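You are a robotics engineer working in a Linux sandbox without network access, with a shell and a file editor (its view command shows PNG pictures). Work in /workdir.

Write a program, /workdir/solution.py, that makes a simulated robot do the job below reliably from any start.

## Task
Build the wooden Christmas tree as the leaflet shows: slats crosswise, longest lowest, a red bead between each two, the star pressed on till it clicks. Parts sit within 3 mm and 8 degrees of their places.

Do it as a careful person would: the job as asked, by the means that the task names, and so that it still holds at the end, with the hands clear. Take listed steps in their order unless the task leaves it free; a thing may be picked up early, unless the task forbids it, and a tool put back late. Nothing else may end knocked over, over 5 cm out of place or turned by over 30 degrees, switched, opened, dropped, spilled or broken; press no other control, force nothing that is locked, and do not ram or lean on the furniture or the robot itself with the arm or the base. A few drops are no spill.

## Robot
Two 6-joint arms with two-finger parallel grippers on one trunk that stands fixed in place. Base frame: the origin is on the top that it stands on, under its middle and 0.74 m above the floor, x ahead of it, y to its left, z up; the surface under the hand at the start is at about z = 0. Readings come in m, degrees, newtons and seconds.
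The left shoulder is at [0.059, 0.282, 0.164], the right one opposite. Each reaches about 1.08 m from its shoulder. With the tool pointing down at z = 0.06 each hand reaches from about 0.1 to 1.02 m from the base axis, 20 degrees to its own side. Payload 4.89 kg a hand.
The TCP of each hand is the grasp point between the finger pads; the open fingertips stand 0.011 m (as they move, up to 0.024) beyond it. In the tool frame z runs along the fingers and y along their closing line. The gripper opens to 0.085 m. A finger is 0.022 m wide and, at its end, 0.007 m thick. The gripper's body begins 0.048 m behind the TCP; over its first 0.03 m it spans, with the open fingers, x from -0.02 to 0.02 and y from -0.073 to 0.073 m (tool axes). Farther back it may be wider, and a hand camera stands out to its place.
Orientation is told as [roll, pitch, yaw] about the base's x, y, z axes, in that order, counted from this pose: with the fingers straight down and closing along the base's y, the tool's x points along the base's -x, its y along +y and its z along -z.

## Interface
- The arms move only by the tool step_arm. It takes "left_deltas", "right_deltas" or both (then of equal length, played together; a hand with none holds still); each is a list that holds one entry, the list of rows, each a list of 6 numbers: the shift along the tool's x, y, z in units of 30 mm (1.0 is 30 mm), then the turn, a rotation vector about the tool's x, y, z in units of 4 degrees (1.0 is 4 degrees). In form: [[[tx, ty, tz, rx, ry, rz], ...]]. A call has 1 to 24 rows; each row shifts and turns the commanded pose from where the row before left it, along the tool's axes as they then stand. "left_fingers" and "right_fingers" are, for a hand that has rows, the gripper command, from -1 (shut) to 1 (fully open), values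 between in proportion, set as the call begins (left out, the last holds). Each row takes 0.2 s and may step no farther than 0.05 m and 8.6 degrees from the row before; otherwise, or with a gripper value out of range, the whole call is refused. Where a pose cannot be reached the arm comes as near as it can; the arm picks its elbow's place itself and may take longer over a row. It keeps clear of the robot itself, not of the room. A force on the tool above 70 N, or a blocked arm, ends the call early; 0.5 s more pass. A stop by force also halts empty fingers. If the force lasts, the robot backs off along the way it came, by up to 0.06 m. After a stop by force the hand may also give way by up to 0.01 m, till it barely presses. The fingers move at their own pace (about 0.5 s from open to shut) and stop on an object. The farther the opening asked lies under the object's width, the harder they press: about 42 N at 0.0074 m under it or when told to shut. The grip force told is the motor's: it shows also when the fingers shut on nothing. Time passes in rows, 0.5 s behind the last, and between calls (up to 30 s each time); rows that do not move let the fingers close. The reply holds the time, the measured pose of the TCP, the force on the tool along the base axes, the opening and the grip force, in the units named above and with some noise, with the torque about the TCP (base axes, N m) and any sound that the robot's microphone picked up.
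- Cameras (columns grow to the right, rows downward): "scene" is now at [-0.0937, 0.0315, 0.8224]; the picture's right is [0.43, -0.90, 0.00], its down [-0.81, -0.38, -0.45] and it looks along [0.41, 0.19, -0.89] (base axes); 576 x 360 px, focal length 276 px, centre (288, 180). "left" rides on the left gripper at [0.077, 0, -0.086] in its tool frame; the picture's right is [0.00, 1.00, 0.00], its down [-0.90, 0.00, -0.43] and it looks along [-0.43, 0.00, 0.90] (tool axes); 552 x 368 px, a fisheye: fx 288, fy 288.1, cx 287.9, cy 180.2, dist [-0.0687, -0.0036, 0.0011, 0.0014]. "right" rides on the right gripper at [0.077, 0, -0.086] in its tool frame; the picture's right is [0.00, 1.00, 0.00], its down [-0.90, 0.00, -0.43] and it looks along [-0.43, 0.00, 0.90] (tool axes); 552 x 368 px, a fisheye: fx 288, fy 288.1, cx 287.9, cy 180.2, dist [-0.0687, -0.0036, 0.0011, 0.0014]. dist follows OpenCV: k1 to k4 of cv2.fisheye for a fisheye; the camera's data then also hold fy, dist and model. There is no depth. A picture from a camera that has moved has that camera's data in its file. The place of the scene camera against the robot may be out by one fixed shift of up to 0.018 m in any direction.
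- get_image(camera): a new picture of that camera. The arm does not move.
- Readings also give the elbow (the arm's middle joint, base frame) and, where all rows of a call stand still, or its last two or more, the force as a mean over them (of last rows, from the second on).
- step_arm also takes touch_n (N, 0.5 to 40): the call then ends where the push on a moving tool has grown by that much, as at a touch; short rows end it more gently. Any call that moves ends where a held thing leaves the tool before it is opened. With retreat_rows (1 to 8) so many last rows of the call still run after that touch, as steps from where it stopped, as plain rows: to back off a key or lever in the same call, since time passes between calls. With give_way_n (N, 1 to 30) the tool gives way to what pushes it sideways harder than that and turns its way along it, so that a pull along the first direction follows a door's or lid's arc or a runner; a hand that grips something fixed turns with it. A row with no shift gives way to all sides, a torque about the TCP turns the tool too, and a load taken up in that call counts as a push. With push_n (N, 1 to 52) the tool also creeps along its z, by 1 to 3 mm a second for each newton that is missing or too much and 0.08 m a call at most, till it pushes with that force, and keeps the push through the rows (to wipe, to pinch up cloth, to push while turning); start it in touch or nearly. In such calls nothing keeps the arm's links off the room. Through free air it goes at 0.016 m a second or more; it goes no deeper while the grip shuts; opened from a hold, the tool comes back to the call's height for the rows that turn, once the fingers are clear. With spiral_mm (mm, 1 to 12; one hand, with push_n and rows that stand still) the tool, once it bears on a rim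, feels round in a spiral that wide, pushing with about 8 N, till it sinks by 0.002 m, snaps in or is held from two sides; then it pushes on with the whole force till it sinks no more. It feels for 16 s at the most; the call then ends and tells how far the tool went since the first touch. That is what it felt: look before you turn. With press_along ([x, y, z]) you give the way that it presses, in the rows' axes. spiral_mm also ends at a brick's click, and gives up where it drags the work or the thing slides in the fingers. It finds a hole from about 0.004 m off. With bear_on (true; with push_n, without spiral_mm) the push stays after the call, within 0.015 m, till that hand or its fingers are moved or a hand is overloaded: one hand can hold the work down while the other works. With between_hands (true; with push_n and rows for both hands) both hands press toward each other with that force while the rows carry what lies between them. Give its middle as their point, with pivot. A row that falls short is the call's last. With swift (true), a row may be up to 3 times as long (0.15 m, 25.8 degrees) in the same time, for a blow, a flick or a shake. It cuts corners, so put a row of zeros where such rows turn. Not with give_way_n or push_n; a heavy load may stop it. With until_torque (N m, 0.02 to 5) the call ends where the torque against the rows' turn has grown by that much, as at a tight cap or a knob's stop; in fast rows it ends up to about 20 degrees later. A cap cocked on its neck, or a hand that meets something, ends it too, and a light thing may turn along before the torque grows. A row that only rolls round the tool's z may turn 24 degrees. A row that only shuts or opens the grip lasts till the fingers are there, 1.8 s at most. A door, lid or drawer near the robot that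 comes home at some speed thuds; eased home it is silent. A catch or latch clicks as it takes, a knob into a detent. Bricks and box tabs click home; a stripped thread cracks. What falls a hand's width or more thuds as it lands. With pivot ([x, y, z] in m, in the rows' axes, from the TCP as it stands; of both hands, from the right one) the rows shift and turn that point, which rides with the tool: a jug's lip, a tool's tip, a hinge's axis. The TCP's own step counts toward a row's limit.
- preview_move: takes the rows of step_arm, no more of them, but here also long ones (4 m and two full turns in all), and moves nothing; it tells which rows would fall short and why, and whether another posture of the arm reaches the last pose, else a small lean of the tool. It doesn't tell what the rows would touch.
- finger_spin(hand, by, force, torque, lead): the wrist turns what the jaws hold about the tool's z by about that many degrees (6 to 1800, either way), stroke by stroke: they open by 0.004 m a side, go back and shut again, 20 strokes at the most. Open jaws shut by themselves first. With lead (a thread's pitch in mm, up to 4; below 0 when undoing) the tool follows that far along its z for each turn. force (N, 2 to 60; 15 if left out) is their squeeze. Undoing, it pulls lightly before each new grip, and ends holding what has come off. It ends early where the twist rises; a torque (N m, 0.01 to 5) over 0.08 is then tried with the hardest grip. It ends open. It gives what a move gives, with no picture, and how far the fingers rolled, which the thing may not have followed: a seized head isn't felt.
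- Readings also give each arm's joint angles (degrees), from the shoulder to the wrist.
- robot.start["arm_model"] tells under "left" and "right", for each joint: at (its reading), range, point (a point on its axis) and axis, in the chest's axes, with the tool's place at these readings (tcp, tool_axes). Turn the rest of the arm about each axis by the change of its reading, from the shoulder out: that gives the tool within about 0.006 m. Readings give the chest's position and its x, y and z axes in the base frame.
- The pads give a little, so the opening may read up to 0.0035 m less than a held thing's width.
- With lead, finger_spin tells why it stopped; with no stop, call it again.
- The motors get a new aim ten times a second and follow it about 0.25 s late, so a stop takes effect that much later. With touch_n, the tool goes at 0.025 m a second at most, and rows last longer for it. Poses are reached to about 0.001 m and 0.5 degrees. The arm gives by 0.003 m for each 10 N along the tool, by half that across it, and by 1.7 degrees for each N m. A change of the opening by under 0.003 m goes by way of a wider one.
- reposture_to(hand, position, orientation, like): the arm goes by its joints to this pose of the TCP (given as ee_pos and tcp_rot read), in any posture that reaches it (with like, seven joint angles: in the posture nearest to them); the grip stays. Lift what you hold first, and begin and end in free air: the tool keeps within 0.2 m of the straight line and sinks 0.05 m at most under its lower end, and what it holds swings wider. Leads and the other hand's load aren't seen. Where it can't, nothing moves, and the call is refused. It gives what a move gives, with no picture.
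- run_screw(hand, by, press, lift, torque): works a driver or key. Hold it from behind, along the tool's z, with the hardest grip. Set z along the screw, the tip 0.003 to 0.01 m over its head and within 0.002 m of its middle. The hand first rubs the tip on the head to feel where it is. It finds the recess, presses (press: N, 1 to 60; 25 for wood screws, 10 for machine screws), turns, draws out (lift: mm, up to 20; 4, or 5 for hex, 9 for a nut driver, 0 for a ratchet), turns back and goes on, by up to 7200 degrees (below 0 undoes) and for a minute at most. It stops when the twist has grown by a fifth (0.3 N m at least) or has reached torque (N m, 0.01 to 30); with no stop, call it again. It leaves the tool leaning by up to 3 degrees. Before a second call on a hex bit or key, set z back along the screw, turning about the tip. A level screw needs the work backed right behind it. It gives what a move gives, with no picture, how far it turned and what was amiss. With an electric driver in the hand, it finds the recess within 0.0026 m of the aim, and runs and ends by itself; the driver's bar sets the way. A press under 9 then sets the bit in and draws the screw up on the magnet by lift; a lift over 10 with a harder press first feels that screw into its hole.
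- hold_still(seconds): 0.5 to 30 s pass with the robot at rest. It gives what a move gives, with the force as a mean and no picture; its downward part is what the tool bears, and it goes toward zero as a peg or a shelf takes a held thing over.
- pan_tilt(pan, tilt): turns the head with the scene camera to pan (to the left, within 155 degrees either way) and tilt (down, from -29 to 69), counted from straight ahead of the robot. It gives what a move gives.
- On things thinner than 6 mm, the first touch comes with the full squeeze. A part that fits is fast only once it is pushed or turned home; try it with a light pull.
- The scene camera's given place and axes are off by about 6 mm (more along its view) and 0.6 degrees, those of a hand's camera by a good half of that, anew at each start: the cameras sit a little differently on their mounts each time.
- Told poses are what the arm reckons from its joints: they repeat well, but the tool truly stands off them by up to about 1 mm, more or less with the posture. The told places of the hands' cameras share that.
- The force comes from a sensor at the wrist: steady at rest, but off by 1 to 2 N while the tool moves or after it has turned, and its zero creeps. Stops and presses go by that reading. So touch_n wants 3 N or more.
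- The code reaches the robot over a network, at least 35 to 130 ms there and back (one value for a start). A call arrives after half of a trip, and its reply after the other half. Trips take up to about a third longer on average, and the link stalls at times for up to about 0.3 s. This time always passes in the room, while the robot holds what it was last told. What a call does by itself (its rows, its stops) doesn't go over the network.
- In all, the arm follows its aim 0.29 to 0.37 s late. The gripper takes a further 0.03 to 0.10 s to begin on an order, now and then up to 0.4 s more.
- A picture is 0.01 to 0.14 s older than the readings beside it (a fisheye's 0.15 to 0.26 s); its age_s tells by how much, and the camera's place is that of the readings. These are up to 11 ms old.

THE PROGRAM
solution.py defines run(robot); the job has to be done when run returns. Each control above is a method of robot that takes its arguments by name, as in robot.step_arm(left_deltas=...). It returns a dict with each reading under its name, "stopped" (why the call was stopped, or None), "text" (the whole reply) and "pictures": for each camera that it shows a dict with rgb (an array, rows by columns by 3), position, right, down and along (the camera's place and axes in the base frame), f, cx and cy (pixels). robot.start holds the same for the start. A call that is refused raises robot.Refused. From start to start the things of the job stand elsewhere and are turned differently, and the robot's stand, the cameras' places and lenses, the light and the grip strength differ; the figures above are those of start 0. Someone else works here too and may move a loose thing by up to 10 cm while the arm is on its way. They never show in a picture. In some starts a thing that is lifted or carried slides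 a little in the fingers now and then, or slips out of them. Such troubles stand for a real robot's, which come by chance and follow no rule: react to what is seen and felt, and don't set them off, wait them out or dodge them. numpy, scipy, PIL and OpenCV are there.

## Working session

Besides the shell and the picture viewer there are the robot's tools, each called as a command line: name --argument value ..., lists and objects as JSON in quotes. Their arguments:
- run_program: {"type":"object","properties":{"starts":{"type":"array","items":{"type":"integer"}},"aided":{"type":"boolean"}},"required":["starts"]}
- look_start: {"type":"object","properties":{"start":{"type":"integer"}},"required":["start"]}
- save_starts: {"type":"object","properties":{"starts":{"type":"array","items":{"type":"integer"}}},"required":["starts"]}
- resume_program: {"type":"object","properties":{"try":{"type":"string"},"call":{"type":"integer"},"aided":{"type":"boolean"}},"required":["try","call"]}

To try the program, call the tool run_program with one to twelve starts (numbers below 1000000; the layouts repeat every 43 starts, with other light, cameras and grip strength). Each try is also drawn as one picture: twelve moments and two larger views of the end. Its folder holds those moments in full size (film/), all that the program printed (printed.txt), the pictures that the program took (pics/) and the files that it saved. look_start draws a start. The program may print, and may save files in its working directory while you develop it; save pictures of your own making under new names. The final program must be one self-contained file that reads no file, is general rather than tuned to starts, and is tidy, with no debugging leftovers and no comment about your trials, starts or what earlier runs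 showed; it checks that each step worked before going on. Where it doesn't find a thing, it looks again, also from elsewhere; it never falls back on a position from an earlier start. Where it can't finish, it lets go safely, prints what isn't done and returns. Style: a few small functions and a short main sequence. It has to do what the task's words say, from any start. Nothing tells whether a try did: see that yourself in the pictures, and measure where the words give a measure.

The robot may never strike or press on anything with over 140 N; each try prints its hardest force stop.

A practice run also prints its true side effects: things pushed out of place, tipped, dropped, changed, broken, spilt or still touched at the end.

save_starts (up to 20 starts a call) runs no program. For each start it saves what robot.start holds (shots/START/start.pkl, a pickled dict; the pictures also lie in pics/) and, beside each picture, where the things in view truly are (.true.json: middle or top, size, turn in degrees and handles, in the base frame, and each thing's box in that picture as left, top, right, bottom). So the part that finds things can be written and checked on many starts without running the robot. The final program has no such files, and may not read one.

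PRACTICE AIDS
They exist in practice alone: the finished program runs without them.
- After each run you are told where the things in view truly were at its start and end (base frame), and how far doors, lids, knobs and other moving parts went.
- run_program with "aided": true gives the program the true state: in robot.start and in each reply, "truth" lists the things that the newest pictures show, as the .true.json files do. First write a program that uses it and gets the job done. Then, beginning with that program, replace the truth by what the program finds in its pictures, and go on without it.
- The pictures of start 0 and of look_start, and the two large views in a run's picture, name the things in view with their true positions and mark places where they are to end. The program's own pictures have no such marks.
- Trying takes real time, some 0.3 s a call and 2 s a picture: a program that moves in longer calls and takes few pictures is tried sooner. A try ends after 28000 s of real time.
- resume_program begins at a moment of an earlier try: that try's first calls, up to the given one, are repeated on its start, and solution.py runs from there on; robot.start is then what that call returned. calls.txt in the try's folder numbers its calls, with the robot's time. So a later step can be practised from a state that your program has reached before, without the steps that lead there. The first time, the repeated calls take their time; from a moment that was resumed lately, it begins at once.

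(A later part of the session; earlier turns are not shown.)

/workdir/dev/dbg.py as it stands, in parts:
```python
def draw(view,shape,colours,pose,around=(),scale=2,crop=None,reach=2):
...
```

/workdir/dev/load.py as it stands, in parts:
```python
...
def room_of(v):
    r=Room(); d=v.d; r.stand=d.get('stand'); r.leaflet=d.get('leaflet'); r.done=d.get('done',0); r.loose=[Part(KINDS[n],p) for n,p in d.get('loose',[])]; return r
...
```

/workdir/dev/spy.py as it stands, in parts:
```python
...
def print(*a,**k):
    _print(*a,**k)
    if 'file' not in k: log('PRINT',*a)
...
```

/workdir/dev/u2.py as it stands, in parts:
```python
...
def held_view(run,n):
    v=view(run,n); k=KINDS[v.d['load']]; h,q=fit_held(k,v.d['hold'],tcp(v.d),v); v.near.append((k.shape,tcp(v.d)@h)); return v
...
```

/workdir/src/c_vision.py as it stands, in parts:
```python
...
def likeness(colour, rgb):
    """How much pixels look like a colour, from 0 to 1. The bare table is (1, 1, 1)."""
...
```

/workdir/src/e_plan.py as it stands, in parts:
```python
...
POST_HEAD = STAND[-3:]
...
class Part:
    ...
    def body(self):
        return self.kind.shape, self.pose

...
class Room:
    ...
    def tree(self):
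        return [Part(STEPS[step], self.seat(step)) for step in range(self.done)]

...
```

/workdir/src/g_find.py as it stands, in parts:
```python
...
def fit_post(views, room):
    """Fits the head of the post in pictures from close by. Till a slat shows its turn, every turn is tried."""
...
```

run_program --starts '[3,9,10,13,19,1,2,4,5,6]' --aided true

```text
start 3: the program ran to its end; ended at 1324 s after 505 calls; force stops 0; side effects: none; picture: runs/015_start3/film.png
truly, at the start (base frame, m): log tree stand middle [0.396, 0.156, 0.114], turned -102.0 degrees; longest green slat middle [0.467, 0.406, 0.007], turned -94.0 degrees; red spacer bead middle [0.289, -0.013, 0.011], turned -72.0 degrees; long green slat middle [0.178, 0.343, 0.007], turned 92.0 degrees; red spacer bead middle [0.414, -0.031, 0.011], turned -95.0 degrees; middle green slat middle [0.35, 0.404, 0.007], turned 72.0 degrees; red spacer bead middle [0.358, -0.009, 0.011], turned -88.0 degrees; short green slat middle [0.517, -0.031, 0.007], turned 103.0 degrees; red spacer bead middle [0.352, -0.067, 0.011], turned -100.0 degrees; shortest green slat middle [0.338, -0.261, 0.007], turned 177.0 degrees; gold star middle [0.254, -0.188, 0.04], turned -136.0 degrees; slat tree leaflet middle [0.619, 0.385, 0.133], turned -94.0 degrees
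truly, at the end (base frame, m): log tree stand middle [0.393, 0.156, 0.114], turned -100.0 degrees; longest green slat middle [0.393, 0.156, 0.073], turned 170.0 degrees; red spacer bead middle [0.393, 0.156, 0.157], turned -64.0 degrees; long green slat middle [0.393, 0.156, 0.106], turned 80.0 degrees; red spacer bead middle [0.393, 0.156, 0.123], turned -91.0 degrees; middle green slat middle [0.393, 0.156, 0.14], turned 170.0 degrees; red spacer bead middle [0.393, 0.155, 0.191], turned -96.0 degrees; short green slat middle [0.394, 0.156, 0.174], turned 80.0 degrees; shortest green slat middle [0.393, 0.156, 0.208], turned 170.0 degrees; gold star middle [0.393, 0.156, 0.256], turned 170.0 degrees
Setback: the bead is not where it was.
Setback: the long slat slipped out of the fingers.
Setback: the bead slipped out of the fingers.
Setback: the middle slat slipped out of the fingers.
Setback: the middle slat does not sit in the fingers as it should.
Setback: the short slat slipped out of the fingers.
Setback: the shortest slat slipped out of the fingers.
Setback: the star slipped out of the fingers.
The tree is built and the star has clicked on.

start 9: the program ran to its end; ended at 1030 s after 404 calls; force stops 0; side effects: none; picture: runs/015_start9/film.png
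truly, at the start (base frame, m): log tree stand middle [0.387, 0.12, 0.114], turned -4.0 degrees; longest green slat middle [0.451, 0.385, 0.007], turned -94.0 degrees; red spacer bead middle [0.233, 0.014, 0.011], turned -67.0 degrees; long green slat middle [0.204, 0.283, 0.007], turned -75.0 degrees; red spacer bead middle [0.228, -0.097, 0.011], turned 30.0 degrees; middle green slat middle [0.35, 0.346, 0.007], turned -82.0 degrees; red spacer bead middle [0.376, -0.003, 0.011], turned -82.0 degrees; short green slat middle [0.458, -0.077, 0.007], turned -88.0 degrees; red spacer bead middle [0.32, -0.025, 0.011], turned -21.0 degrees; shortest green slat middle [0.55, -0.196, 0.007], turned -53.0 degrees; gold star middle [0.331, -0.218, 0.04], turned -58.0 degrees; slat tree leaflet middle [0.637, 0.365, 0.133], turned -89.0 degrees
truly, at the end (base frame, m): log tree stand middle [0.385, 0.12, 0.114], turned -3.0 degrees; longest green slat middle [0.385, 0.12, 0.073], turned 177.0 degrees; long green slat middle [0.385, 0.12, 0.106], turned -93.0 degrees; middle green slat middle [0.385, 0.12, 0.14], turned -3.0 degrees; short green slat middle [0.385, 0.12, 0.174], turned -93.0 degrees; shortest green slat middle [0.385, 0.12, 0.208], turned -3.0 degrees; gold star middle [0.385, 0.12, 0.256], turned -3.0 degrees
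Setback: the long slat slipped out of the fingers.
Setback: the bead slipped out of the fingers.
Setback: the star slipped out of the fingers.
The tree is built and the star has clicked on.

start 10: the program ran to its end; ended at 1222 s after 469 calls; force stops 0; side effects: none; picture: runs/015_start10/film.png
truly, at the start (base frame, m): log tree stand middle [0.313, 0.128, 0.114], turned 106.0 degrees; longest green slat middle [0.436, 0.4, 0.007], turned -96.0 degrees; red spacer bead middle [0.159, 0.058, 0.011], turned -88.0 degrees; long green slat middle [0.228, 0.381, 0.007], turned -103.0 degrees; red spacer bead middle [0.302, -0.085, 0.011], turned -92.0 degrees; middle green slat middle [0.325, 0.448, 0.007], turned -86.0 degrees; red spacer bead middle [0.475, 0.017, 0.011], turned -78.0 degrees; short green slat middle [0.588, 0.041, 0.007], turned -71.0 degrees; red spacer bead middle [0.395, -0.023, 0.011], turned -115.0 degrees; shortest green slat middle [0.56, -0.112, 0.007], turned 121.0 degrees; gold star middle [0.314, -0.168, 0.04], turned -91.0 degrees; slat tree leaflet middle [0.637, 0.381, 0.133], turned -87.0 degrees
truly, at the end (base frame, m): log tree stand middle [0.31, 0.124, 0.114], turned 106.0 degrees; longest green slat middle [0.31, 0.123, 0.073], turned -165.0 degrees; red spacer bead middle [0.31, 0.124, 0.191], turned 23.0 degrees; long green slat middle [0.31, 0.123, 0.106], turned -74.0 degrees; middle green slat middle [0.31, 0.124, 0.14], turned 17.0 degrees; short green slat middle [0.31, 0.124, 0.174], turned -74.0 degrees; shortest green slat middle [0.31, 0.124, 0.208], turned -164.0 degrees; gold star middle [0.31, 0.124, 0.256], turned -164.0 degrees
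Setback: the bead slipped out of the fingers.
Setback: the bead slipped out of the fingers.
Setback: the middle slat slipped out of the fingers.
Setback: the bead slipped out of the fingers.
Setback: the bead slipped out of the fingers.
Setback: the star slipped out of the fingers.
The tree is built and the star has clicked on.

start 13: the program ran to its end; ended at 2957 s after 991 calls; force stops 0; side effects: none; picture: runs/015_start13/film.png
truly, at the start (base frame, m): log tree stand middle [0.278, 0.271, 0.114], turned 119.0 degrees; longest green slat middle [0.446, 0.457, 0.007], turned -88.0 degrees; red spacer bead middle [0.197, 0.116, 0.011], turned 152.0 degrees; long green slat middle [0.271, 0.503, 0.007], turned -96.0 degrees; red spacer bead middle [0.259, 0.059, 0.011], turned -91.0 degrees; middle green slat middle [0.37, 0.545, 0.007], turned 80.0 degrees; red spacer bead middle [0.353, 0.089, 0.011], turned -89.0 degrees; short green slat middle [0.566, 0.108, 0.007], turned -72.0 degrees; red spacer bead middle [0.341, 0.0, 0.011], turned -29.0 degrees; shortest green slat middle [0.455, -0.184, 0.007], turned -116.0 degrees; gold star middle [0.422, -0.039, 0.04], turned -92.0 degrees; slat tree leaflet middle [0.636, 0.454, 0.133], turned -95.0 degrees
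truly, at the end (base frame, m): log tree stand middle [0.278, 0.268, 0.114], turned 117.0 degrees; longest green slat middle [0.277, 0.268, 0.073], turned 115.0 degrees; red spacer bead middle [0.277, 0.268, 0.191], turned 47.0 degrees; long green slat middle [0.277, 0.268, 0.106], turned 29.0 degrees; red spacer bead middle [0.277, 0.268, 0.123], turned -89.0 degrees; middle green slat middle [0.277, 0.268, 0.14], turned -63.0 degrees; red spacer bead middle [0.277, 0.267, 0.089], turned -75.0 degrees; short green slat middle [0.277, 0.268, 0.174], turned 27.0 degrees; red spacer bead middle [0.277, 0.267, 0.157], turned -160.0 degrees; shortest green slat middle [0.559, 0.073, 0.018], turned 135.0 degrees; gold star middle [0.422, -0.039, 0.04], turned -92.0 degrees
Setback: the longest slat slipped out of the fingers.
Setback: the bead slipped out of the fingers.
Setback: the bead slipped out of the fingers.
Setback: the middle slat slipped out of the fingers.
Setback: the bead slipped out of the fingers.
Setback: the short slat slipped out of the fingers.
Setback: the bead does not sit in the fingers as it should.
Setback: the shortest slat slipped out of the fingers.
Not on the tree: shortest slat, star.

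start 19: the program ran to its end; ended at 1489 s after 591 calls; force stops 0; side effects: none; picture: runs/015_start19/film.png
truly, at the start (base frame, m): log tree stand middle [0.389, 0.077, 0.114], turned -94.0 degrees; longest green slat middle [0.45, 0.333, 0.007], turned -88.0 degrees; red spacer bead middle [0.18, 0.055, 0.011], turned -37.0 degrees; long green slat middle [0.278, 0.384, 0.007], turned -82.0 degrees; red spacer bead middle [0.248, 0.002, 0.011], turned -115.0 degrees; middle green slat middle [0.377, 0.316, 0.007], turned 85.0 degrees; red spacer bead middle [0.361, -0.056, 0.011], turned -82.0 degrees; short green slat middle [0.466, -0.158, 0.007], turned -90.0 degrees; red spacer bead middle [0.407, -0.155, 0.011], turned 64.0 degrees; shortest green slat middle [0.449, -0.313, 0.007], turned 167.0 degrees; gold star middle [0.218, -0.236, 0.04], turned -87.0 degrees; slat tree leaflet middle [0.596, 0.309, 0.133], turned -89.0 degrees
truly, at the end (base frame, m): log tree stand middle [0.383, 0.077, 0.114], turned -90.0 degrees; longest green slat middle [0.382, 0.077, 0.073], turned 2.0 degrees; red spacer bead middle [0.382, 0.077, 0.123], turned -40.0 degrees; long green slat middle [0.383, 0.077, 0.106], turned -89.0 degrees; middle green slat middle [0.382, 0.077, 0.14], turned 0.0 degrees; red spacer bead middle [0.383, 0.077, 0.191], turned -158.0 degrees; short green slat middle [0.382, 0.077, 0.174], turned -90.0 degrees; shortest green slat middle [0.382, 0.077, 0.208], turned 180.0 degrees; gold star middle [0.383, 0.077, 0.256], turned 1.0 degrees
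Setback: the longest slat slipped out of the fingers.
Setback: the long slat slipped out of the fingers.
Setback: the bead slipped out of the fingers.
Setback: the middle slat slipped out of the fingers.
Setback: the short slat slipped out of the fingers.
Setback: the bead slipped out of the fingers.
Setback: the star slipped out of the fingers.
The tree is built and the star has clicked on.

start 1: the program ran to its end; ended at 1218 s after 501 calls; force stops 0; side effects: none; picture: runs/015_start1/film.png
truly, at the start (base frame, m): log tree stand middle [0.342, 0.15, 0.114], turned 67.0 degrees; longest green slat middle [0.424, 0.402, 0.007], turned -91.0 degrees; red spacer bead middle [0.225, -0.002, 0.011], turned -154.0 degrees; long green slat middle [0.288, 0.421, 0.007], turned -90.0 degrees; red spacer bead middle [0.247, -0.084, 0.011], turned 177.0 degrees; middle green slat middle [0.357, 0.379, 0.007], turned -92.0 degrees; red spacer bead middle [0.49, 0.033, 0.011], turned -102.0 degrees; short green slat middle [0.482, -0.091, 0.007], turned 33.0 degrees; red spacer bead middle [0.322, -0.077, 0.011], turned -62.0 degrees; shortest green slat middle [0.457, -0.243, 0.007], turned -106.0 degrees; gold star middle [0.367, -0.219, 0.04], turned -70.0 degrees; slat tree leaflet middle [0.598, 0.479, 0.133], turned -85.0 degrees
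truly, at the end (base frame, m): log tree stand middle [0.334, 0.148, 0.114], turned 65.0 degrees; longest green slat middle [0.334, 0.148, 0.073], turned -117.0 degrees; long green slat middle [0.334, 0.148, 0.106], turned 155.0 degrees; middle green slat middle [0.334, 0.148, 0.14], turned 65.0 degrees; short green slat middle [0.334, 0.148, 0.174], turned -25.0 degrees; shortest green slat middle [0.334, 0.148, 0.208], turned 64.0 degrees; gold star middle [0.334, 0.148, 0.256], turned -116.0 degrees
Setback: something was in the way to the longest slat.
Setback: the bead slipped out of the fingers.
Setback: the long slat slipped out of the fingers.
Setback: the middle slat slipped out of the fingers.
Setback: the short slat slipped out of the fingers.
Setback: the bead slipped out of the fingers.
Setback: the shortest slat slipped out of the fingers.
Setback: the star slipped out of the fingers.
The tree is built and the star has clicked on.

start 2: the program ran to its end; ended at 1537 s after 566 calls; force stops 0; side effects: none; picture: runs/015_start2/film.png
truly, at the start (base frame, m): log tree stand middle [0.216, 0.209, 0.114], turned 31.0 degrees; longest green slat middle [0.381, 0.468, 0.007], turned -91.0 degrees; red spacer bead middle [0.224, 0.053, 0.011], turned 29.0 degrees; long green slat middle [0.241, 0.488, 0.007], turned -95.0 degrees; red spacer bead middle [0.142, 0.051, 0.011], turned -104.0 degrees; middle green slat middle [0.307, 0.478, 0.007], turned -86.0 degrees; red spacer bead middle [0.377, 0.111, 0.011], turned 112.0 degrees; short green slat middle [0.416, -0.04, 0.007], turned -60.0 degrees; red spacer bead middle [0.252, -0.066, 0.011], turned -63.0 degrees; shortest green slat middle [0.431, -0.2, 0.007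], turned -122.0 degrees; gold star middle [0.249, -0.187, 0.04], turned -56.0 degrees; slat tree leaflet middle [0.542, 0.483, 0.133], turned -93.0 degrees
truly, at the end (base frame, m): log tree stand middle [0.217, 0.206, 0.114], turned 30.0 degrees; longest green slat middle [0.218, 0.207, 0.073], turned -60.0 degrees; long green slat middle [0.217, 0.206, 0.106], turned -149.0 degrees; red spacer bead middle [0.217, 0.206, 0.191], turned 68.0 degrees; middle green slat middle [0.218, 0.206, 0.14], turned 120.0 degrees; short green slat middle [0.217, 0.207, 0.174], turned 30.0 degrees; shortest green slat middle [0.218, 0.206, 0.208], turned 120.0 degrees; gold star middle [0.217, 0.206, 0.256], turned -59.0 degrees
Setback: the longest slat slipped out of the fingers.
Setback: the bead slipped out of the fingers.
Setback: the long slat slipped out of the fingers.
Setback: the bead slipped out of the fingers.
Setback: the bead slipped out of the fingers.
Setback: the bead slipped out of the fingers.
Setback: the bead slipped out of the fingers.
Setback: the shortest slat slipped out of the fingers.
Setback: the star slipped out of the fingers.
The tree is built and the star has clicked on.

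start 4: the program ran to its end; ended at 1270 s after 453 calls; force stops 0; side effects: none; picture: runs/015_start4/film.png
truly, at the start (base frame, m): log tree stand middle [0.365, 0.149, 0.114], turned 145.0 degrees; longest green slat middle [0.434, 0.428, 0.007], turned -97.0 degrees; red spacer bead middle [0.174, 0.108, 0.011], turned -90.0 degrees; long green slat middle [0.208, 0.281, 0.007], turned -86.0 degrees; red spacer bead middle [0.311, -0.137, 0.011], turned -121.0 degrees; middle green slat middle [0.323, 0.377, 0.007], turned -113.0 degrees; red spacer bead middle [0.303, -0.005, 0.011], turned 148.0 degrees; short green slat middle [0.452, -0.081, 0.007], turned 148.0 degrees; red spacer bead middle [0.308, -0.07, 0.011], turned -95.0 degrees; shortest green slat middle [0.439, -0.264, 0.007], turned -71.0 degrees; gold star middle [0.183, -0.096, 0.04], turned -113.0 degrees; slat tree leaflet middle [0.594, 0.276, 0.133], turned -90.0 degrees
truly, at the end (base frame, m): log tree stand middle [0.363, 0.146, 0.114], turned 143.0 degrees; longest green slat middle [0.363, 0.146, 0.073], turned -130.0 degrees; red spacer bead middle [0.363, 0.146, 0.157], turned -105.0 degrees; long green slat middle [0.363, 0.146, 0.106], turned -38.0 degrees; red spacer bead middle [0.363, 0.146, 0.191], turned -103.0 degrees; middle green slat middle [0.363, 0.146, 0.14], turned -126.0 degrees; red spacer bead middle [0.363, 0.145, 0.123], turned 140.0 degrees; short green slat middle [0.363, 0.146, 0.174], turned 143.0 degrees; shortest green slat middle [0.363, 0.146, 0.208], turned 53.0 degrees; gold star middle [0.363, 0.146, 0.256], turned 52.0 degrees
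Setback: the long slat slipped out of the fingers.
Setback: the middle slat is not where it was.
Setback: the shortest slat slipped out of the fingers.
Setback: the star slipped out of the fingers.
Setback: the star slipped out of the fingers.
The tree is built and the star has clicked on.

start 5: the program ran to its end; ended at 1696 s after 713 calls; force stops 0; side effects: none; picture: runs/015_start5/film.png
truly, at the start (base frame, m): log tree stand middle [0.329, 0.126, 0.114], turned 7.0 degrees; longest green slat middle [0.47, 0.355, 0.007], turned -87.0 degrees; red spacer bead middle [0.186, 0.072, 0.011], turned -100.0 degrees; long green slat middle [0.213, 0.347, 0.007], turned -52.0 degrees; red spacer bead middle [0.331, -0.125, 0.011], turned -99.0 degrees; middle green slat middle [0.37, 0.399, 0.007], turned 108.0 degrees; red spacer bead middle [0.425, -0.025, 0.011], turned -102.0 degrees; short green slat middle [0.498, 0.017, 0.007], turned -108.0 degrees; red spacer bead middle [0.359, -0.035, 0.011], turned 72.0 degrees; shortest green slat middle [0.51, -0.176, 0.007], turned 22.0 degrees; gold star middle [0.219, -0.079, 0.04], turned -119.0 degrees; slat tree leaflet middle [0.625, 0.391, 0.133], turned -84.0 degrees
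truly, at the end (base frame, m): log tree stand middle [0.326, 0.124, 0.114], turned 7.0 degrees; longest green slat middle [0.326, 0.123, 0.073], turned -83.0 degrees; long green slat middle [0.326, 0.123, 0.106], turned -174.0 degrees; red spacer bead middle [0.326, 0.123, 0.191], turned -62.0 degrees; middle green slat middle [0.327, 0.123, 0.14], turned 97.0 degrees; red spacer bead middle [0.326, 0.124, 0.157], turned -105.0 degrees; short green slat middle [0.326, 0.123, 0.174], turned -173.0 degrees; shortest green slat middle [0.326, 0.123, 0.208], turned 97.0 degrees; gold star middle [0.326, 0.124, 0.256], turned -83.0 degrees
Setback: the longest slat slipped out of the fingers.
Setback: the bead did not go on the post.
Setback: the long slat did not go on the post.
Setback: the long slat did not go on the post.
Setback: the long slat slipped out of the fingers.
Setback: the long slat slipped out of the fingers.
Setback: the long slat does not sit in the fingers as it should.
Setback: the long slat did not go on the post.
Setback: the bead slipped out of the fingers.
Setback: the shortest slat slipped out of the fingers.
Setback: the shortest slat slipped out of the fingers.
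Setback: the star slipped out of the fingers.
The tree is built and the star has clicked on.

start 6: the program ran to its end; ended at 1612 s after 610 calls; force stops 0; side effects: none; picture: runs/015_start6/film.png
truly, at the start (base frame, m): log tree stand middle [0.429, 0.144, 0.114], turned -169.0 degrees; longest green slat middle [0.453, 0.391, 0.007], turned -105.0 degrees; red spacer bead middle [0.225, 0.047, 0.011], turned -60.0 degrees; long green slat middle [0.275, 0.364, 0.007], turned -79.0 degrees; red spacer bead middle [0.254, -0.023, 0.011], turned -121.0 degrees; middle green slat middle [0.36, 0.44, 0.007], turned -94.0 degrees; red spacer bead middle [0.286, 0.079, 0.011], turned -92.0 degrees; short green slat middle [0.447, -0.074, 0.007], turned -56.0 degrees; red spacer bead middle [0.332, -0.105, 0.011], turned -89.0 degrees; shortest green slat middle [0.401, -0.224, 0.007], turned -135.0 degrees; gold star middle [0.298, -0.21, 0.04], turned -71.0 degrees; slat tree leaflet middle [0.624, 0.467, 0.133], turned -89.0 degrees
truly, at the end (base frame, m): log tree stand middle [0.425, 0.141, 0.114], turned -171.0 degrees; longest green slat middle [0.425, 0.141, 0.073], turned -174.0 degrees; red spacer bead middle [0.695, 0.321, 0.02], turned -121.0 degrees; long green slat middle [0.425, 0.141, 0.106], turned -81.0 degrees; middle green slat middle [0.425, 0.141, 0.14], turned -171.0 degrees; short green slat middle [0.425, 0.141, 0.174], turned 100.0 degrees; shortest green slat middle [0.401, -0.224, 0.007], turned -135.0 degrees; gold star middle [0.298, -0.21, 0.04], turned -71.0 degrees
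Setback: the longest slat slipped out of the fingers.
Setback: the bead slipped out of the fingers.
Setback: the middle slat slipped out of the fingers.
Setback: the bead slipped out of the fingers.
Setback: the bead is out of reach.
Setback: the bead is out of reach.
Setback: the bead is out of reach.
Setback: the bead is out of reach.
Setback: the bead is out of reach.
Setback: the bead is out of reach.
Setback: the bead is out of reach.
Setback: the bead is out of reach.
Setback: the bead is out of reach.
Setback: the bead is out of reach.
Setback: the bead is out of reach.
Not on the tree: bead, shortest slat, star.
```

```bash
cd /workdir && grep -n "STEP\|PRINT\|DROP" runs/015_start13/log.txt | cut -c1-170 | tail -32; grep -n "SURVEY\|TRUTH" runs/015_start13/log.txt | tail -8 | cut -c1-250
```

```text
195:STEP 3 bead right  open 44 polar [ 38.7 316.8  48.5   6.3 -40.   -0. ] grip [-7.8 -7.8 16.6]
209:PRINT Setback: the bead slipped out of the fingers.
229:STEP 3 bead right  open 44 polar [ 49.5 317.   48.5  10.5 -40.    0. ] grip [-5.5 -9.5 16.6]
258:STEP 4 middle slat left  open 47 polar [ 31.4 262.5  91.   48.9 -20.    0. ] grip [-22.    0.   21.1]
272:DROP middle slat [365. 419. 320.]
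276:PRINT Setback: the middle slat slipped out of the fingers.
296:STEP 4 middle slat left  open 47 polar [  47.6  291.7   91.  -133.2  -20.     0. ] grip [22.  -0.  21.1]
325:STEP 5 bead right  open 44 polar [ 50.8 342.6  73.5  69.2 -30.   -0. ] grip [ 5.5 -9.5 17.4]
338:DROP bead [137.  -7. 111.]
342:PRINT Setback: the bead slipped out of the fingers.
362:STEP 5 bead right  open 44 polar [ 57.9 302.1  73.5   2.1 -30.    0. ] grip [-5.5 -9.5 17.4]
390:STEP 6 short slat left  open 47 polar [-10.2 512.   91.  -63.4 -20.    0. ] grip [10.  -0.  21.1]
404:DROP short slat [420. 161. 220.]
408:PRINT Setback: the short slat slipped out of the fingers.
428:STEP 6 short slat left  open 47 polar [-18.2 418.9 103.2  10.3  -0.    0. ] grip [10.   0.  18.7]
456:STEP 7 bead right  open 44 polar [ 52.4 777.6  93.7 -86.7 -18.   -0. ] grip [ 0.  11.  -9.2]
478:PRINT Setback: the bead does not sit in the fingers as it should.
506:STEP 7 bead left  open 44 polar [-23.6 502.8  91.3   8.6 -20.   -0. ] grip [-10.6   2.8  17.4]
532:STEP 8 shortest slat right  open 47 polar [  2.9 359.   91.   60.7 -20.    0. ] grip [-10.   -0.   21.1]
545:DROP shortest slat [442.  81. 225.]
549:PRINT Setback: the shortest slat slipped out of the fingers.
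593:STEP 8 shortest slat right RELAY [560.  70.] open 30 polar [ 47.6 732.   83.4  27.4  25.    0. ] grip [23.2  9.3 -0.7]
655:STEP 8 shortest slat left RELAY [560.  70.] open 30 polar [-24.6 722.1  83.3  -5.4  25.    0. ] grip [22.5 -9.5 -0.5]
715:STEP 8 shortest slat left RELAY [560.  70.] open 30 polar [-21.2 606.5 103.7   6.2  -0.    0. ] grip [-17.4   7.1   0. ]
775:STEP 8 shortest slat left RELAY [560.  70.] open 30 polar [-22.7 687.2  83.8  -7.3  25.    0. ] grip [12.4  9.1 -0.9]
835:STEP 8 shortest slat left RELAY [560.  70.] open 30 polar [-21.7 685.1  83.4   6.7  25.   -0. ] grip [-12.1   9.8  -1. ]
895:STEP 8 shortest slat left RELAY [560.  70.] open 30 polar [-23.9 723.2  83.4  -6.1  25.    0. ] grip [-22.6   9.6  -0.5]
956:STEP 8 shortest slat left RELAY [560.  70.] open 30 polar [-22.5 616.9 103.5  -7.5  -0.    0. ] grip [-17.5   7.1  -0.1]
1016:STEP 8 shortest slat left RELAY [560.  70.] open 30 polar [-21.3 579.8 104.1  -8.7   0.   -0. ] grip [-17.5   6.8   0.2]
1077:STEP 8 shortest slat left RELAY [560.  70.] open 30 polar [-23.1 589.9 103.6   8.1   0.    0. ] grip [-5.9 -7.1  0.1]
1138:STEP 8 shortest slat left RELAY [560.  70.] open 30 polar [-21.3 501.8  83.2  -8.7 -25.   -0. ] grip [-11.9   9.4   0.9]
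1203:PRINT Not on the tree: shortest slat, star.
1014:SURVEY 33s stand [276.7 267.6] 116 leaflet [536.3 447.8] star [423. -39.  40.] 91; shortest slat [564.  72.  19.] -43 FALLEN
1015:TRUTH shortest slat [564.  71.  18.] y135 t90; gold star [422. -39.  40.] y-92 t0
1075:SURVEY 28s stand [277.1 267.6] 117 leaflet [536.7 448.6] star [423. -39.  40.] 91; shortest slat [556.  66.  18.] 0 FALLEN
1076:TRUTH shortest slat [557.  66.  18.] y0 t90; gold star [422. -39.  40.] y-92 t0
1136:SURVEY 33s stand [277.1 267.8] 116 leaflet [537.1 454.5] star [423. -39.  40.] 91; shortest slat [558.  70.  19.] 136 FALLEN
1137:TRUTH shortest slat [559.  69.  18.] y-45 t90; gold star [422. -39.  40.] y-92 t0
1199:SURVEY 33s stand [277.  267.9] 116 leaflet [536.6 449.6] star [423. -39.  40.] 90; shortest slat [558.  74.  20.] -42 FALLEN
1200:TRUTH shortest slat [559.  73.  18.] y135 t90; gold star [422. -39.  40.] y-92 t0
```

```bash
cd /workdir && awk '/^STEP 1 /{f=1} f{print} /PRINT Setback: the bead did not/{if(f)exit}' runs/015_start5/log.txt | cut -c1-200 | head -90
```

```text
STEP 1 bead right  open 44 polar [ 60.4 322.   48.5  -0.4 -40.   -0. ] grip [-5.5 -9.5 16.6]
  #68 180s r _step_arm n=24 fingers=0.035 p[179.9  60.9 228.1] r[  0 -40  60] F[ 0.8 -0.8  0.4] g44.4  
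  #69 181s r _step_arm n=3 fingers=0.035 p[180.   61.1 136.7] r[  0 -40  60] F[ 0.4 -0.7  0.8] g44.4  
  #70 picture v020 sight_part
     FIT lying bead [-0.2  1.7  0.   0.   0.   0. ] q0.94 ERR [-0.2  0.1 -0.5] yaw 0.0 tilt 0.0/0
  #71 187s r _step_arm n=22 touch_n=6 p[180.9  62.4  26. ] r[  0 -40  60] F[0.4 0.8 0. ] g44.4  
  #72 picture v021 sight_part
     FIT lying bead [1.3 2.  0.  0.  0.  0. ] q0.83 ERR [ 1.   2.  -0.5] yaw 0.0 tilt 0.0/0
  #73 188s r _step_arm n=2 touch_n=6 p[182.3  64.4  26.2] r[  0 -40  60] F[-0.1 -0.5 -0.5] g44.4  
  #74 190s r _step_arm n=3 fingers=-1 p[182.4  64.4  26.1] r[  0 -40  60] F[-0.2 -1.  -0.7] g30.8  
  #75 192s r _step_arm n=8  p[181.8  64.5 136. ] r[  0 -40  60] F[-0.7 -0.3 -0.7] g30.4  
  #76 197s r _step_arm n=18  p[360.9  85.6 278.4] r[  0 -40  51] F[ 0.   0.1 -0.2] g30.4  
  #77 picture v022 sight_load
     FIT held [-1.6 -3.  -8.3  6.5 -3.8  0. ] q0.88 ERR [-0.2 -0.5  1.5] yaw 0.0 tilt 7.6/9
  #78 200s r _step_arm n=12  p[282.2 148.3 278.3] r[  0 -40  51] F[0.  0.1 0.2] g30.4  
  #79 picture v023 sight_load
     FIT held [ 0.3  0.5 -0.4  1.5 -0.9  0. ] q0.95 ERR [-0.5  0.7  1.1] yaw 0.0 tilt 9.3/9
     FIT sight_post [-0.2  0.7  0.1  0.   0.  -0.2] q0.64 ERR [-0.8 -0.7] yaw -0.8 tilt 0.0/0
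PRINT Setback: the bead did not go on the post.
```

```bash
cd /workdir && awk '/^STEP 2 /{f=1} /^STEP 3 /{exit} f{print}' runs/015_start5/log.txt | grep -v "survey$\|_step_arm n=[0-9]*  p\|TRUTH" | cut -c1-190 | head -150
```

```text
STEP 2 long slat left  open 47 polar [ -4.6 225.9 101.1 132.2 -10.    0. ] grip [-58.    0.   20.3]
  #126 330s l _step_arm n=24 fingers=0.11 p[274.9 360.  292.9] r[  0 -24  93] F[2.3 1.8 2.7] g47.2  
  #127 332s l _step_arm n=9 fingers=0.11 p[261.2 286.7 134.7] r[  0 -10 128] F[ 2.7 -0.3  4.3] g47.2  
  #128 picture v036 sight_part
     FIT lying long slat [0.8 0.5 0.  0.  0.  0. ] q0.95 ERR [-0.4  0.9 -0.5] yaw -0.4 tilt 0.0/0
  #129 337s l _step_arm n=22 touch_n=6 p[249.3 301.8  26.3] r[  0 -10 128] F[ 0.1 -0.3  0.4] g47.2  
  #130 picture v037 sight_part
     FIT lying long slat [ 0.4  0.2  0.   0.   0.  -0.1] q0.96 ERR [-0.8  1.1 -0.5] yaw -0.5 tilt 0.0/0
  #131 338s l _step_arm n=1 touch_n=6 p[248.9 302.6  26.1] r[  0 -10 128] F[0.  0.2 0. ] g47.2  
  #132 340s l _step_arm n=3 fingers=-1 p[248.9 302.6  26.1] r[  0 -10 128] F[0.7 0.2 0.3] g36.0  
  #136 picture v038 sight_load
     FIT held [ 1.6 -0.2 -5.6 -0.   5.2 -0.1] q0.91 ERR [ 1.8  0.9 -0.7] yaw 0.6 tilt 5.1/6
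  #138 picture v039 sight_load
     FIT held [ 0.1 -0.1 -0.7 -0.   0.4 -0.1] q0.96 ERR [ 2.4  0.3 -1.3] yaw 0.6 tilt 5.6/6
     FIT sight_post [-0.2 -0.8 -0.2  0.   0.   1.3] q0.19 ERR [1.2 0.5] yaw 1.0 tilt 0.0/0
  #147 picture v043 sight_load
     FIT held [-0.1  0.   0.2 -0.   0.  -0. ] q0.96 ERR [ 2.3  1.1 -1.2] yaw 0.0 tilt 0.1/0
  #149 picture v044 sight_load
     FIT held [ 0.  -0.  -0.1 -0.   0.1 -0. ] q0.97 ERR [ 2.7  0.8 -0.8] yaw -0.0 tilt 0.1/0
     FIT sight_post [ 0.5 -0.4  0.1  0.   0.  -0.4] q0.21 ERR [1.3 0.4] yaw -0.3 tilt 0.0/0
  #158 picture v048 sight_load
     FIT held [-0.1  0.1  0.1 -0.  -0.  -0. ] q0.95 ERR [ 2.  -0.  -0.5] yaw 0.1 tilt 0.3/1
  #160 picture v049 sight_load
     FIT held [ 0.3 -0.  -0.1 -0.  -0.1  0. ] q0.94 ERR [ 2.1  0.5 -0.6] yaw 0.0 tilt 0.3/0
     FIT sight_post [ 0.9 -0.9 -0.1  0.   0.  -0.2] q0.24 ERR [1.6 0.4] yaw -0.2 tilt 0.0/0
  #169 picture v053 sight_load
     FIT held [-0.1  0.1 -2.5 -0.   2.6  0. ] q0.95 ERR [ 2.5  0.6 -0.6] yaw 0.1 tilt 2.9/3
  #171 picture v054 sight_load
     FIT held [ 0.  -0.  -0.2 -0.   0.1  0. ] q0.96 ERR [ 2.3  0.6 -0.8] yaw 0.2 tilt 2.6/3
     FIT sight_post [ 0.5 -0.8 -0.1  0.   0.  -0.6] q0.21 ERR [1.7 0.1] yaw -0.5 tilt 0.0/0
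PRINT Setback: the long slat did not go on the post.
  #180 picture v058 sight_load
     FIT held [ 0.4  0.  -3.4 -0.   2.7  0. ] q0.98 ERR [-0.3  2.6 -0.3] yaw -0.1 tilt 2.7/3
  #181 438s l _step_arm n=22 touch_n=6 p[279.  285.   35.4] r[  0 -21  90] F[-0.4  0.1 -0.3] g36.0  
  #182 441s l _step_arm n=14 touch_n=4 p[279.3 285.2  26.2] r[  0 -21  90] F[0.3 0.4 0.4] g36.0  13 (left hand): TOUCH now lies on the row's line, as far along as the tool got 
  #183 443s l _step_arm n=3 fingers=0.11 p[279.3 285.2  26.1] r[  0 -21  90] F[ 0.1  0.2 -0.2] g47.2  
  #188 459s r _step_arm n=3 fingers=1 p[ 380.7 -250.1  399.4] r[ 0 10  0] F[2.8 0.  0.4] g84.8  
  #197 482s l _step_arm n=3 fingers=1 p[420.2 199.6 399.5] r[ 0  0 25] F[-1.5 -1.5 -1.7] g85.2  
SURVEY 7s stand [328.5 125.2] 97 leaflet [525.8 396.6] bead [ 280. -282.   10.] 0; bead [ 330. -126.   10.] 0; middle slat [371. 399.   6.] 107; star [219. -80.  40.] 61; bead [425. -27.  10
STEP 2 long slat left  open 47 polar [ -9.5 246.1 101.1  99.6 -10.    0. ] grip [-58.    0.   20.3]
  #203 499s l _step_arm n=24 fingers=0.11 p[298.2 292.3 155.3] r[ 0 -9 83] F[-0.2 -1.6  0.3] g47.2  
  #204 500s l _step_arm n=2 fingers=0.11 p[280.5 289.6 136. ] r[  0 -10  90] F[ 0.  -1.4  0.6] g47.2  
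  #205 picture v065 sight_part
     FIT lying long slat [0.9 1.5 0.  0.  0.  0.1] q0.97 ERR [-0.1  0.9 -0.5] yaw 0.2 tilt 0.0/0
  #206 506s l _step_arm n=22 touch_n=6 p[278.5 290.9  27.2] r[  0 -10  90] F[-0.4 -0.2  0.1] g47.2  
  #207 picture v066 sight_part
     FIT lying long slat [-0.1 -0.   0.   0.   0.   0.1] q0.97 ERR [-0.1  0.8 -0.5] yaw 0.3 tilt 0.0/0
  #208 507s l _step_arm n=3 fingers=-1 p[278.5 290.9  27.2] r[  0 -10  90] F[-0.3 -0.2  0.2] g36.0  
  #212 picture v067 sight_load
     FIT held [-0.  -0.3 -0.9  0.  -0.4 -0.1] q0.80 ERR [ 1.6  0.6 -0.8] yaw 0.4 tilt 0.6/0
  #214 picture v068 sight_load
     FIT held [ 0.  -0.1 -0.3  0.   0.2 -0.1] q0.93 ERR [ 2.1  0.9 -1.1] yaw 0.2 tilt 0.3/0
     FIT sight_post [ 0.1 -1.4  0.1  0.   0.   0.4] q0.21 ERR [1.8 0.5] yaw 0.7 tilt 0.0/0
  #223 picture v072 sight_load
     FIT held [-0.1  0.   0.1 -0.  -0.  -0.1] q0.80 ERR [ 1.9  0.5 -1.3] yaw -0.0 tilt 0.1/0
  #225 picture v073 sight_load
     FIT held [ 0.1 -0.  -0.2 -0.   0.1 -0.1] q0.96 ERR [ 2.   0.7 -0.7] yaw -0.1 tilt 0.3/0
     FIT sight_post [ 0.4 -1.2 -0.   0.   0.   0.1] q0.15 ERR [1.7 0.5] yaw 0.2 tilt 0.0/0
  #234 picture v077 sight_load
     FIT held [-0.3  0.1  0.3 -0.   0.1 -0. ] q0.86 ERR [ 1.6  0.4 -0.4] yaw 0.1 tilt 0.0/0
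  #236 picture v078 sight_load
     FIT held [ 0.1 -0.  -0.3 -0.   0.1 -0. ] q0.94 ERR [ 1.8  0.  -0.4] yaw -0.1 tilt 0.2/0
     FIT sight_post [ 0.6 -1.2  0.   0.   0.  -0.9] q0.21 ERR [2.  0.1] yaw -0.8 tilt 0.0/0
  #245 picture v082 sight_load
     FIT held [ 0.1  0.1  0.1 -0.  -0.2  0. ] q0.83 ERR [ 2.   0.8 -0.8] yaw 0.2 tilt 0.2/0
  #247 picture v083 sight_load
     FIT held [-0.1 -0.  -0.2 -0.   0.2  0. ] q0.97 ERR [ 1.4  0.4 -1.2] yaw 0.2 tilt 0.1/0
     FIT sight_post [ 0.8 -1.6 -0.1  0.   0.  -0.6] q0.22 ERR [2.2 0.4] yaw -0.6 tilt 0.0/0
PRINT Setback: the long slat did not go on the post.
  #256 picture v087 sight_load
     FIT held [ 0.  0. -0. -0.  0.  0.] q0.98 ERR [ 0.1  2.  -0.4] yaw -0.2 tilt 0.1/0
  #257 601s l _step_arm n=22 touch_n=6 p[280.8 290.9  47.1] r[  0 -10  90] F[ 0.   0.3 -0.8] g0.0  22 (left hand): the held thing left the tool; the commanded pose is now the measured one 
  #258 603s l _step_arm n=3 fingers=0.11 p[280.7 291.   47.2] r[  0 -10  90] F[ 0.3  0.  -0.6] g47.2  
PRINT Setback: the long slat slipped out of the fingers.
  #270 638s l _step_arm n=3 fingers=1 p[420.7 199.3 400.1] r[ 0  0 25] F[-1.4 -0.2 -2.5] g85.2  
SURVEY 7s stand [328.4 125.2] 97 leaflet [527.5 389.6] bead [ 280. -282.   10.] 0; bead [ 330. -126.   10.] 0; star [219. -80.  40.] 60; middle slat [371. 399.   6.] 107; bead [425. -27.  10
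STEP 2 long slat left  open 47 polar [ -9.4 248.9 101.1 103.  -10.    0. ] grip [-58.   -0.   20.3]
  #276 656s l _step_arm n=24 fingers=0.11 p[305.8 294.2 164.4] r[ 0 -8 83] F[ 0.1 -0.2 -0.2] g47.2  
  #277 657s l _step_arm n=3 fingers=0.11 p[281.  290.  136.8] r[  0 -10  94] F[0.1 0.  0.2] g47.2  
  #278 picture v094 sight_part
     FIT lying long slat [1.6 1.2 0.  0.  0.  0. ] q0.97 ERR [ 0.1  1.6 -0.5] yaw -0.3 tilt 0.0/0
  #279 662s l _step_arm n=23 touch_n=6 p[278.5 290.4  26.8] r[  0 -10  94] F[-0.1 -0.4  0.8] g47.2  
  #280 picture v095 sight_part
     FIT lying long slat [-0.4  0.7  0.   0.   0.   0.1] q0.97 ERR [-0.5  1.2 -0.5] yaw -0.2 tilt 0.0/0
  #281 664s l _step_arm n=3 fingers=-1 p[278.5 290.2  27.1] r[  0 -10  94] F[-0.3 -0.1  0.3] g36.0  
  #283 669s l _step_arm n=3 fingers=0.11 p[278.5 290.9 136.3] r[  0 -10  94] F[-0.5  0.  -0.1] g47.2  
PRINT Setback: the long slat slipped out of the fingers.
  #295 704s l _step_arm n=3 fingers=1 p[420.1 199.6 400.2] r[ 0  0 25] F[-1.8 -0.3 -2.2] g85.2  
SURVEY 7s stand [328.5 125.2] 97 leaflet [529.8 389.2] bead [ 280. -282.   10.] 0; bead [ 330. -127.   10.] 0; star [219. -80.  40.] 61; middle slat [371. 399.   6.] 107; bead [425. -27.  10
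STEP 2 long slat left  open 47 polar [  64.8  218.3   30.1 -151.3  -46.     0. ] grip [58.   0.  19.5]
  #301 721s l _step_arm n=24 fingers=0.11 p[435.  542.2 323.7] r[  0 -27 -57] F[-2.5  2.1 -5.5] g47.2  
  #302 726s l _step_arm n=21 fingers=0.11 p[280.7 444.5  61.3] r[  0 -46 -87] F[-3.2  2.  -5.9] g47.2  
  #303 picture v102 sight_part
     FIT lying long slat [-1.8  2.3  0.   0.   0.   0.2] q0.85 ERR [-1.  -1.2 -0.5] yaw -0.4 tilt 0.0/0
  #304 730s l _step_arm n=14 touch_n=6 p[282.  385.5  25.6] r[  0 -46 -86] F[0.  0.6 0. ] g47.2  
  #305 picture v103 sight_part
     FIT lying long slat [-2.3 -0.9  0.   0.   0.   0.1] q0.81 ERR [ 0.  -3.5 -0.5] yaw -0.3 tilt 0.0/0
  #306 731s l _step_arm n=2 touch_n=6 p[283.2 383.2  25.8] r[  0 -46 -86] F[-0.2  0.   0.3] g47.2  
  #307 732s l _step_arm n=3 fingers=-1 p[283.  383.3  25.9] r[  0 -46 -86] F[ 0.4 -0.3  0.5] g36.0  
  #311 picture v104 sight_load
     FIT held [-0.8  0.   1.5  0.  -0.8  0. ] q0.15 ERR [-3.4 -0.6  1.4] yaw 0.4 tilt 1.0/0
PRINT Setback: the long slat does not sit in the fingers as it should.
  #314 picture v105 sight_load
     FIT held [-0.5 -0.  -2.9 -0.  -4.1 -0. ] q0.69 ERR [-0.1 -2.9  0.6] yaw -0.2 tilt 4.4/4
  #315 757s l _step_arm n=13 touch_n=6 p[278.8 480.2  32.6] r[  0 -50 -90] F[ 0.  -0.4 -0.3] g36.0  
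  #316 760s l _step_arm n=13 touch_n=4 p[279.  480.6  25.1] r[  0 -50 -90] F[0.2 0.3 1.4] g36.0  10 (left hand): TOUCH now lies on the row's line, as far along as the tool got 
  #317 762s l _step_arm n=3 fingers=0.11 p[279.  480.6  25.1] r[  0 -50 -90] F[0.  0.  0.1] g46.8  
  #331 803s l _step_arm n=3 fingers=1 p[421.1 199.8 400. ] r[ 0  0 25] F[ 1.7 -2.3  2.5] g84.8  
SURVEY 7s stand [328.3 125.3] 97 leaflet [525.5 389.7] bead [ 280. -282.   10.] 0; bead [ 330. -126.   10.] 0; star [219. -80.  40.] 61; bead [425. -27.  10.] 0; short slat [498.  15.   6.] 
STEP 2 long slat left  open 47 polar [-11.2 250.6  30.1 100.9 -46.   -0. ] grip [-10.   -0.   19.5]
  #337 820s l _step_arm n=24 fingers=0.11 p[375.9 389.9 187.4] r[  0 -31  65] F[3.3 1.3 3.5] g46.8  
  #338 823s l _step_arm n=9 fingers=0.11 p[280.3 413.6 135.7] r[ -1 -46  90] F[4.2 2.8 2.7] g46.8  
  #339 picture v112 sight_part
     FIT lying long slat [2.  2.1 0.  0.  0.  0.2] q0.98 ERR [-0.4  1.9 -0.5] yaw -0.1 tilt 0.0/0
  #340 828s l _step_arm n=22 touch_n=6 p[278.3 415.7  27.1] r[  1 -46  90] F[-0.2 -0.3 -0.2] g46.8  
  #341 picture v113 sight_part
     FIT lying long slat [ 0.9 -0.4  0.   0.   0.  -1.1] q0.47 ERR [ 0.1  2.7 -0.5] yaw -1.2 tilt 0.0/0
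  #342 829s l _step_arm n=1 touch_n=6 p[278.3 416.9  27. ] r[  0 -46  88] F[-0.3  0.   0.1] g46.8  
  #343 831s l _step_arm n=3 fingers=-1 p[278.2 416.8  26.9] r[  0 -46  88] F[0.  0.1 0. ] g36.0  
  #347 picture v114 sight_load
     FIT held [ 0.2  0.  -1.  -0.1 -0.5  0.3] q0.63 ERR [ 3.   0.5 -0. ] yaw -0.7 tilt 0.3/0
  #349 picture v115 sight_load
     FIT held [-1.2 -0.2  0.3 -0.1  0.1  0.3] q0.78 ERR [1.7 0.3 0.2] yaw -0.4 tilt 0.2/0
     FIT sight_post [ 0.2 -1.1 -0.2  0.   0.   1.6] q0.15 ERR [1.4 0.6] yaw 1.5 tilt 0.0/0
  #358 picture v119 sight_load
     FIT held [-0.2  0.   0.  -0.   0.1  0.2] q0.97 ERR [ 1.7 -0.1  0.3] yaw 0.0 tilt 0.3/0
  #360 picture v120 sight_load
     FIT held [ 0.1  0.   0.   0.  -0.   0. ] q0.95 ERR [ 1.1  0.7 -0. ] yaw -0.2 tilt 0.2/0
     FIT sight_post [-0.3 -1.7 -0.1  0.   0.   1.1] q0.15 ERR [1.8 0.6] yaw 1.8 tilt 0.0/0
  #369 picture v124 sight_load
     FIT held [ 0.   0.   0.   0.1  0.1 -0. ] q0.97 ERR [1.7 0.4 0. ] yaw -0.2 tilt 0.2/0
  #371 picture v125 sight_load
     FIT held [-0. -0. -0.  0.  0. -0.] q0.95 ERR [1.3 0.7 0.6] yaw -0.2 tilt 0.4/0
     FIT sight_post [-0.2 -1.3 -0.   0.   0.   0.9] q0.14 ERR [1.6 0.8] yaw 1.5 tilt 0.0/0
  #380 picture v129 sight_load
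     FIT held [ 0.2  0.  -0.   0.   0.1 -0. ] q0.98 ERR [1.3 0.3 0.5] yaw -0.4 tilt 0.1/0
  #382 picture v130 sight_load
     FIT held [ 0.  0.  0. -0. -0. -0.] q0.92 ERR [ 1.7  0.9 -0. ] yaw -0.4 tilt 0.1/0
     FIT sight_post [-0.5 -1.7 -0.1  0.   0.   0.7] q0.14 ERR [2.  0.2] yaw 1.4 tilt 0.0/0
PRINT Setback: the long slat did not go on the post.
  #391 picture v134 sight_load
     FIT held [-0.1 -0.   0.   0.   0.  -0.1] q0.97 ERR [ 0.1  1.6 -0. ] yaw -0.2 tilt 0.1/0
  #392 940s l _step_arm n=22 touch_n=6 p[280.2 412.   34.7] r[  0 -46  89] F[-0.1 -0.5 -0.2] g36.0  
  #393 942s l _step_arm n=14 touch_n=4 p[280.2 412.1  27.1] r[  0 -46  90] F[ 0.5 -0.5  0.6] g36.0  11 (left hand): TOUCH now lies on the row's line, as far along as the tool got 
  #394 944s l _step_arm n=3 fingers=0.11 p[280.2 412.2  27.1] r[  0 -46  89] F[ 0.4 -0.3 -0.2] g47.2  
  #407 980s l _step_arm n=3 fingers=1 p[420.8 199.4 399.7] r[ 0  0 25] F[-1.8 -4.6 -0.7] g85.2  
SURVEY 7s stand [328.4 125.1] 97 leaflet [526.8 391.7] bead [ 280. -282.   10.] 0; star [219. -80.  40.] 61; bead [ 330. -126.   10.] 0; middle slat [371. 399.   6.] 107; bead [425. -27.  10
STEP 2 long slat left  open 47 polar [-12.  255.7  30.1 102.2 -46.   -0. ] grip [-10.    0.   19.5]
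  #413 997s l _step_arm n=24 fingers=0.11 p[377.1 387.4 187.4] r[  0 -31  66] F[-0.3 -1.7  0.7] g47.2  
  #414 1000s l _step_arm n=9 fingers=0.11 p[281.9 409.4 135.7] r[  0 -46  91] F[ 0.7  0.  -0.3] g47.2  
```

```bash
cd /workdir && export OMP_NUM_THREADS=1 && cat > dev/u9.py <<'EOF'
import sys; sys.path.insert(0,'/workdir/dev')
exec(open('/workdir/dev/u2.py').read().split("if __name__")[0])
rows=[]
for run,ns in (('015_start5',(43,44)),('015_start5',(119,120))):
    vs=[held_view(run,n) for n in ns]; room=room_of(vs[0]); s,q=fit_post(vs,room); row=[]
    for v in vs:
        row.append(draw(v,POST_HEAD,['post'],s,[p.body() for p in room.tree()],scale=3,crop=(360,420)))
        w=copy.copy(v); w.rgb=np.dstack([likeness('post',v.rgb)]*3)*1.3
        row.append(draw(w,POST_HEAD,['post'],s,[p.body() for p in room.tree()],scale=3,crop=(360,420)))
    print(q,vs[0].white); rows.append(np.hstack(row))
cv2.imwrite('/workdir/dev/a.png',np.vstack(rows))
EOF
python dev/u9.py
```

```text
Traceback (most recent call last):
  File "/workdir/dev/u9.py", line 10, in <module>
    print(q,vs[0].white); rows.append(np.hstack(row))
            ^^^^^^^^^^^
AttributeError: 'View' object has no attribute 'white'
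```

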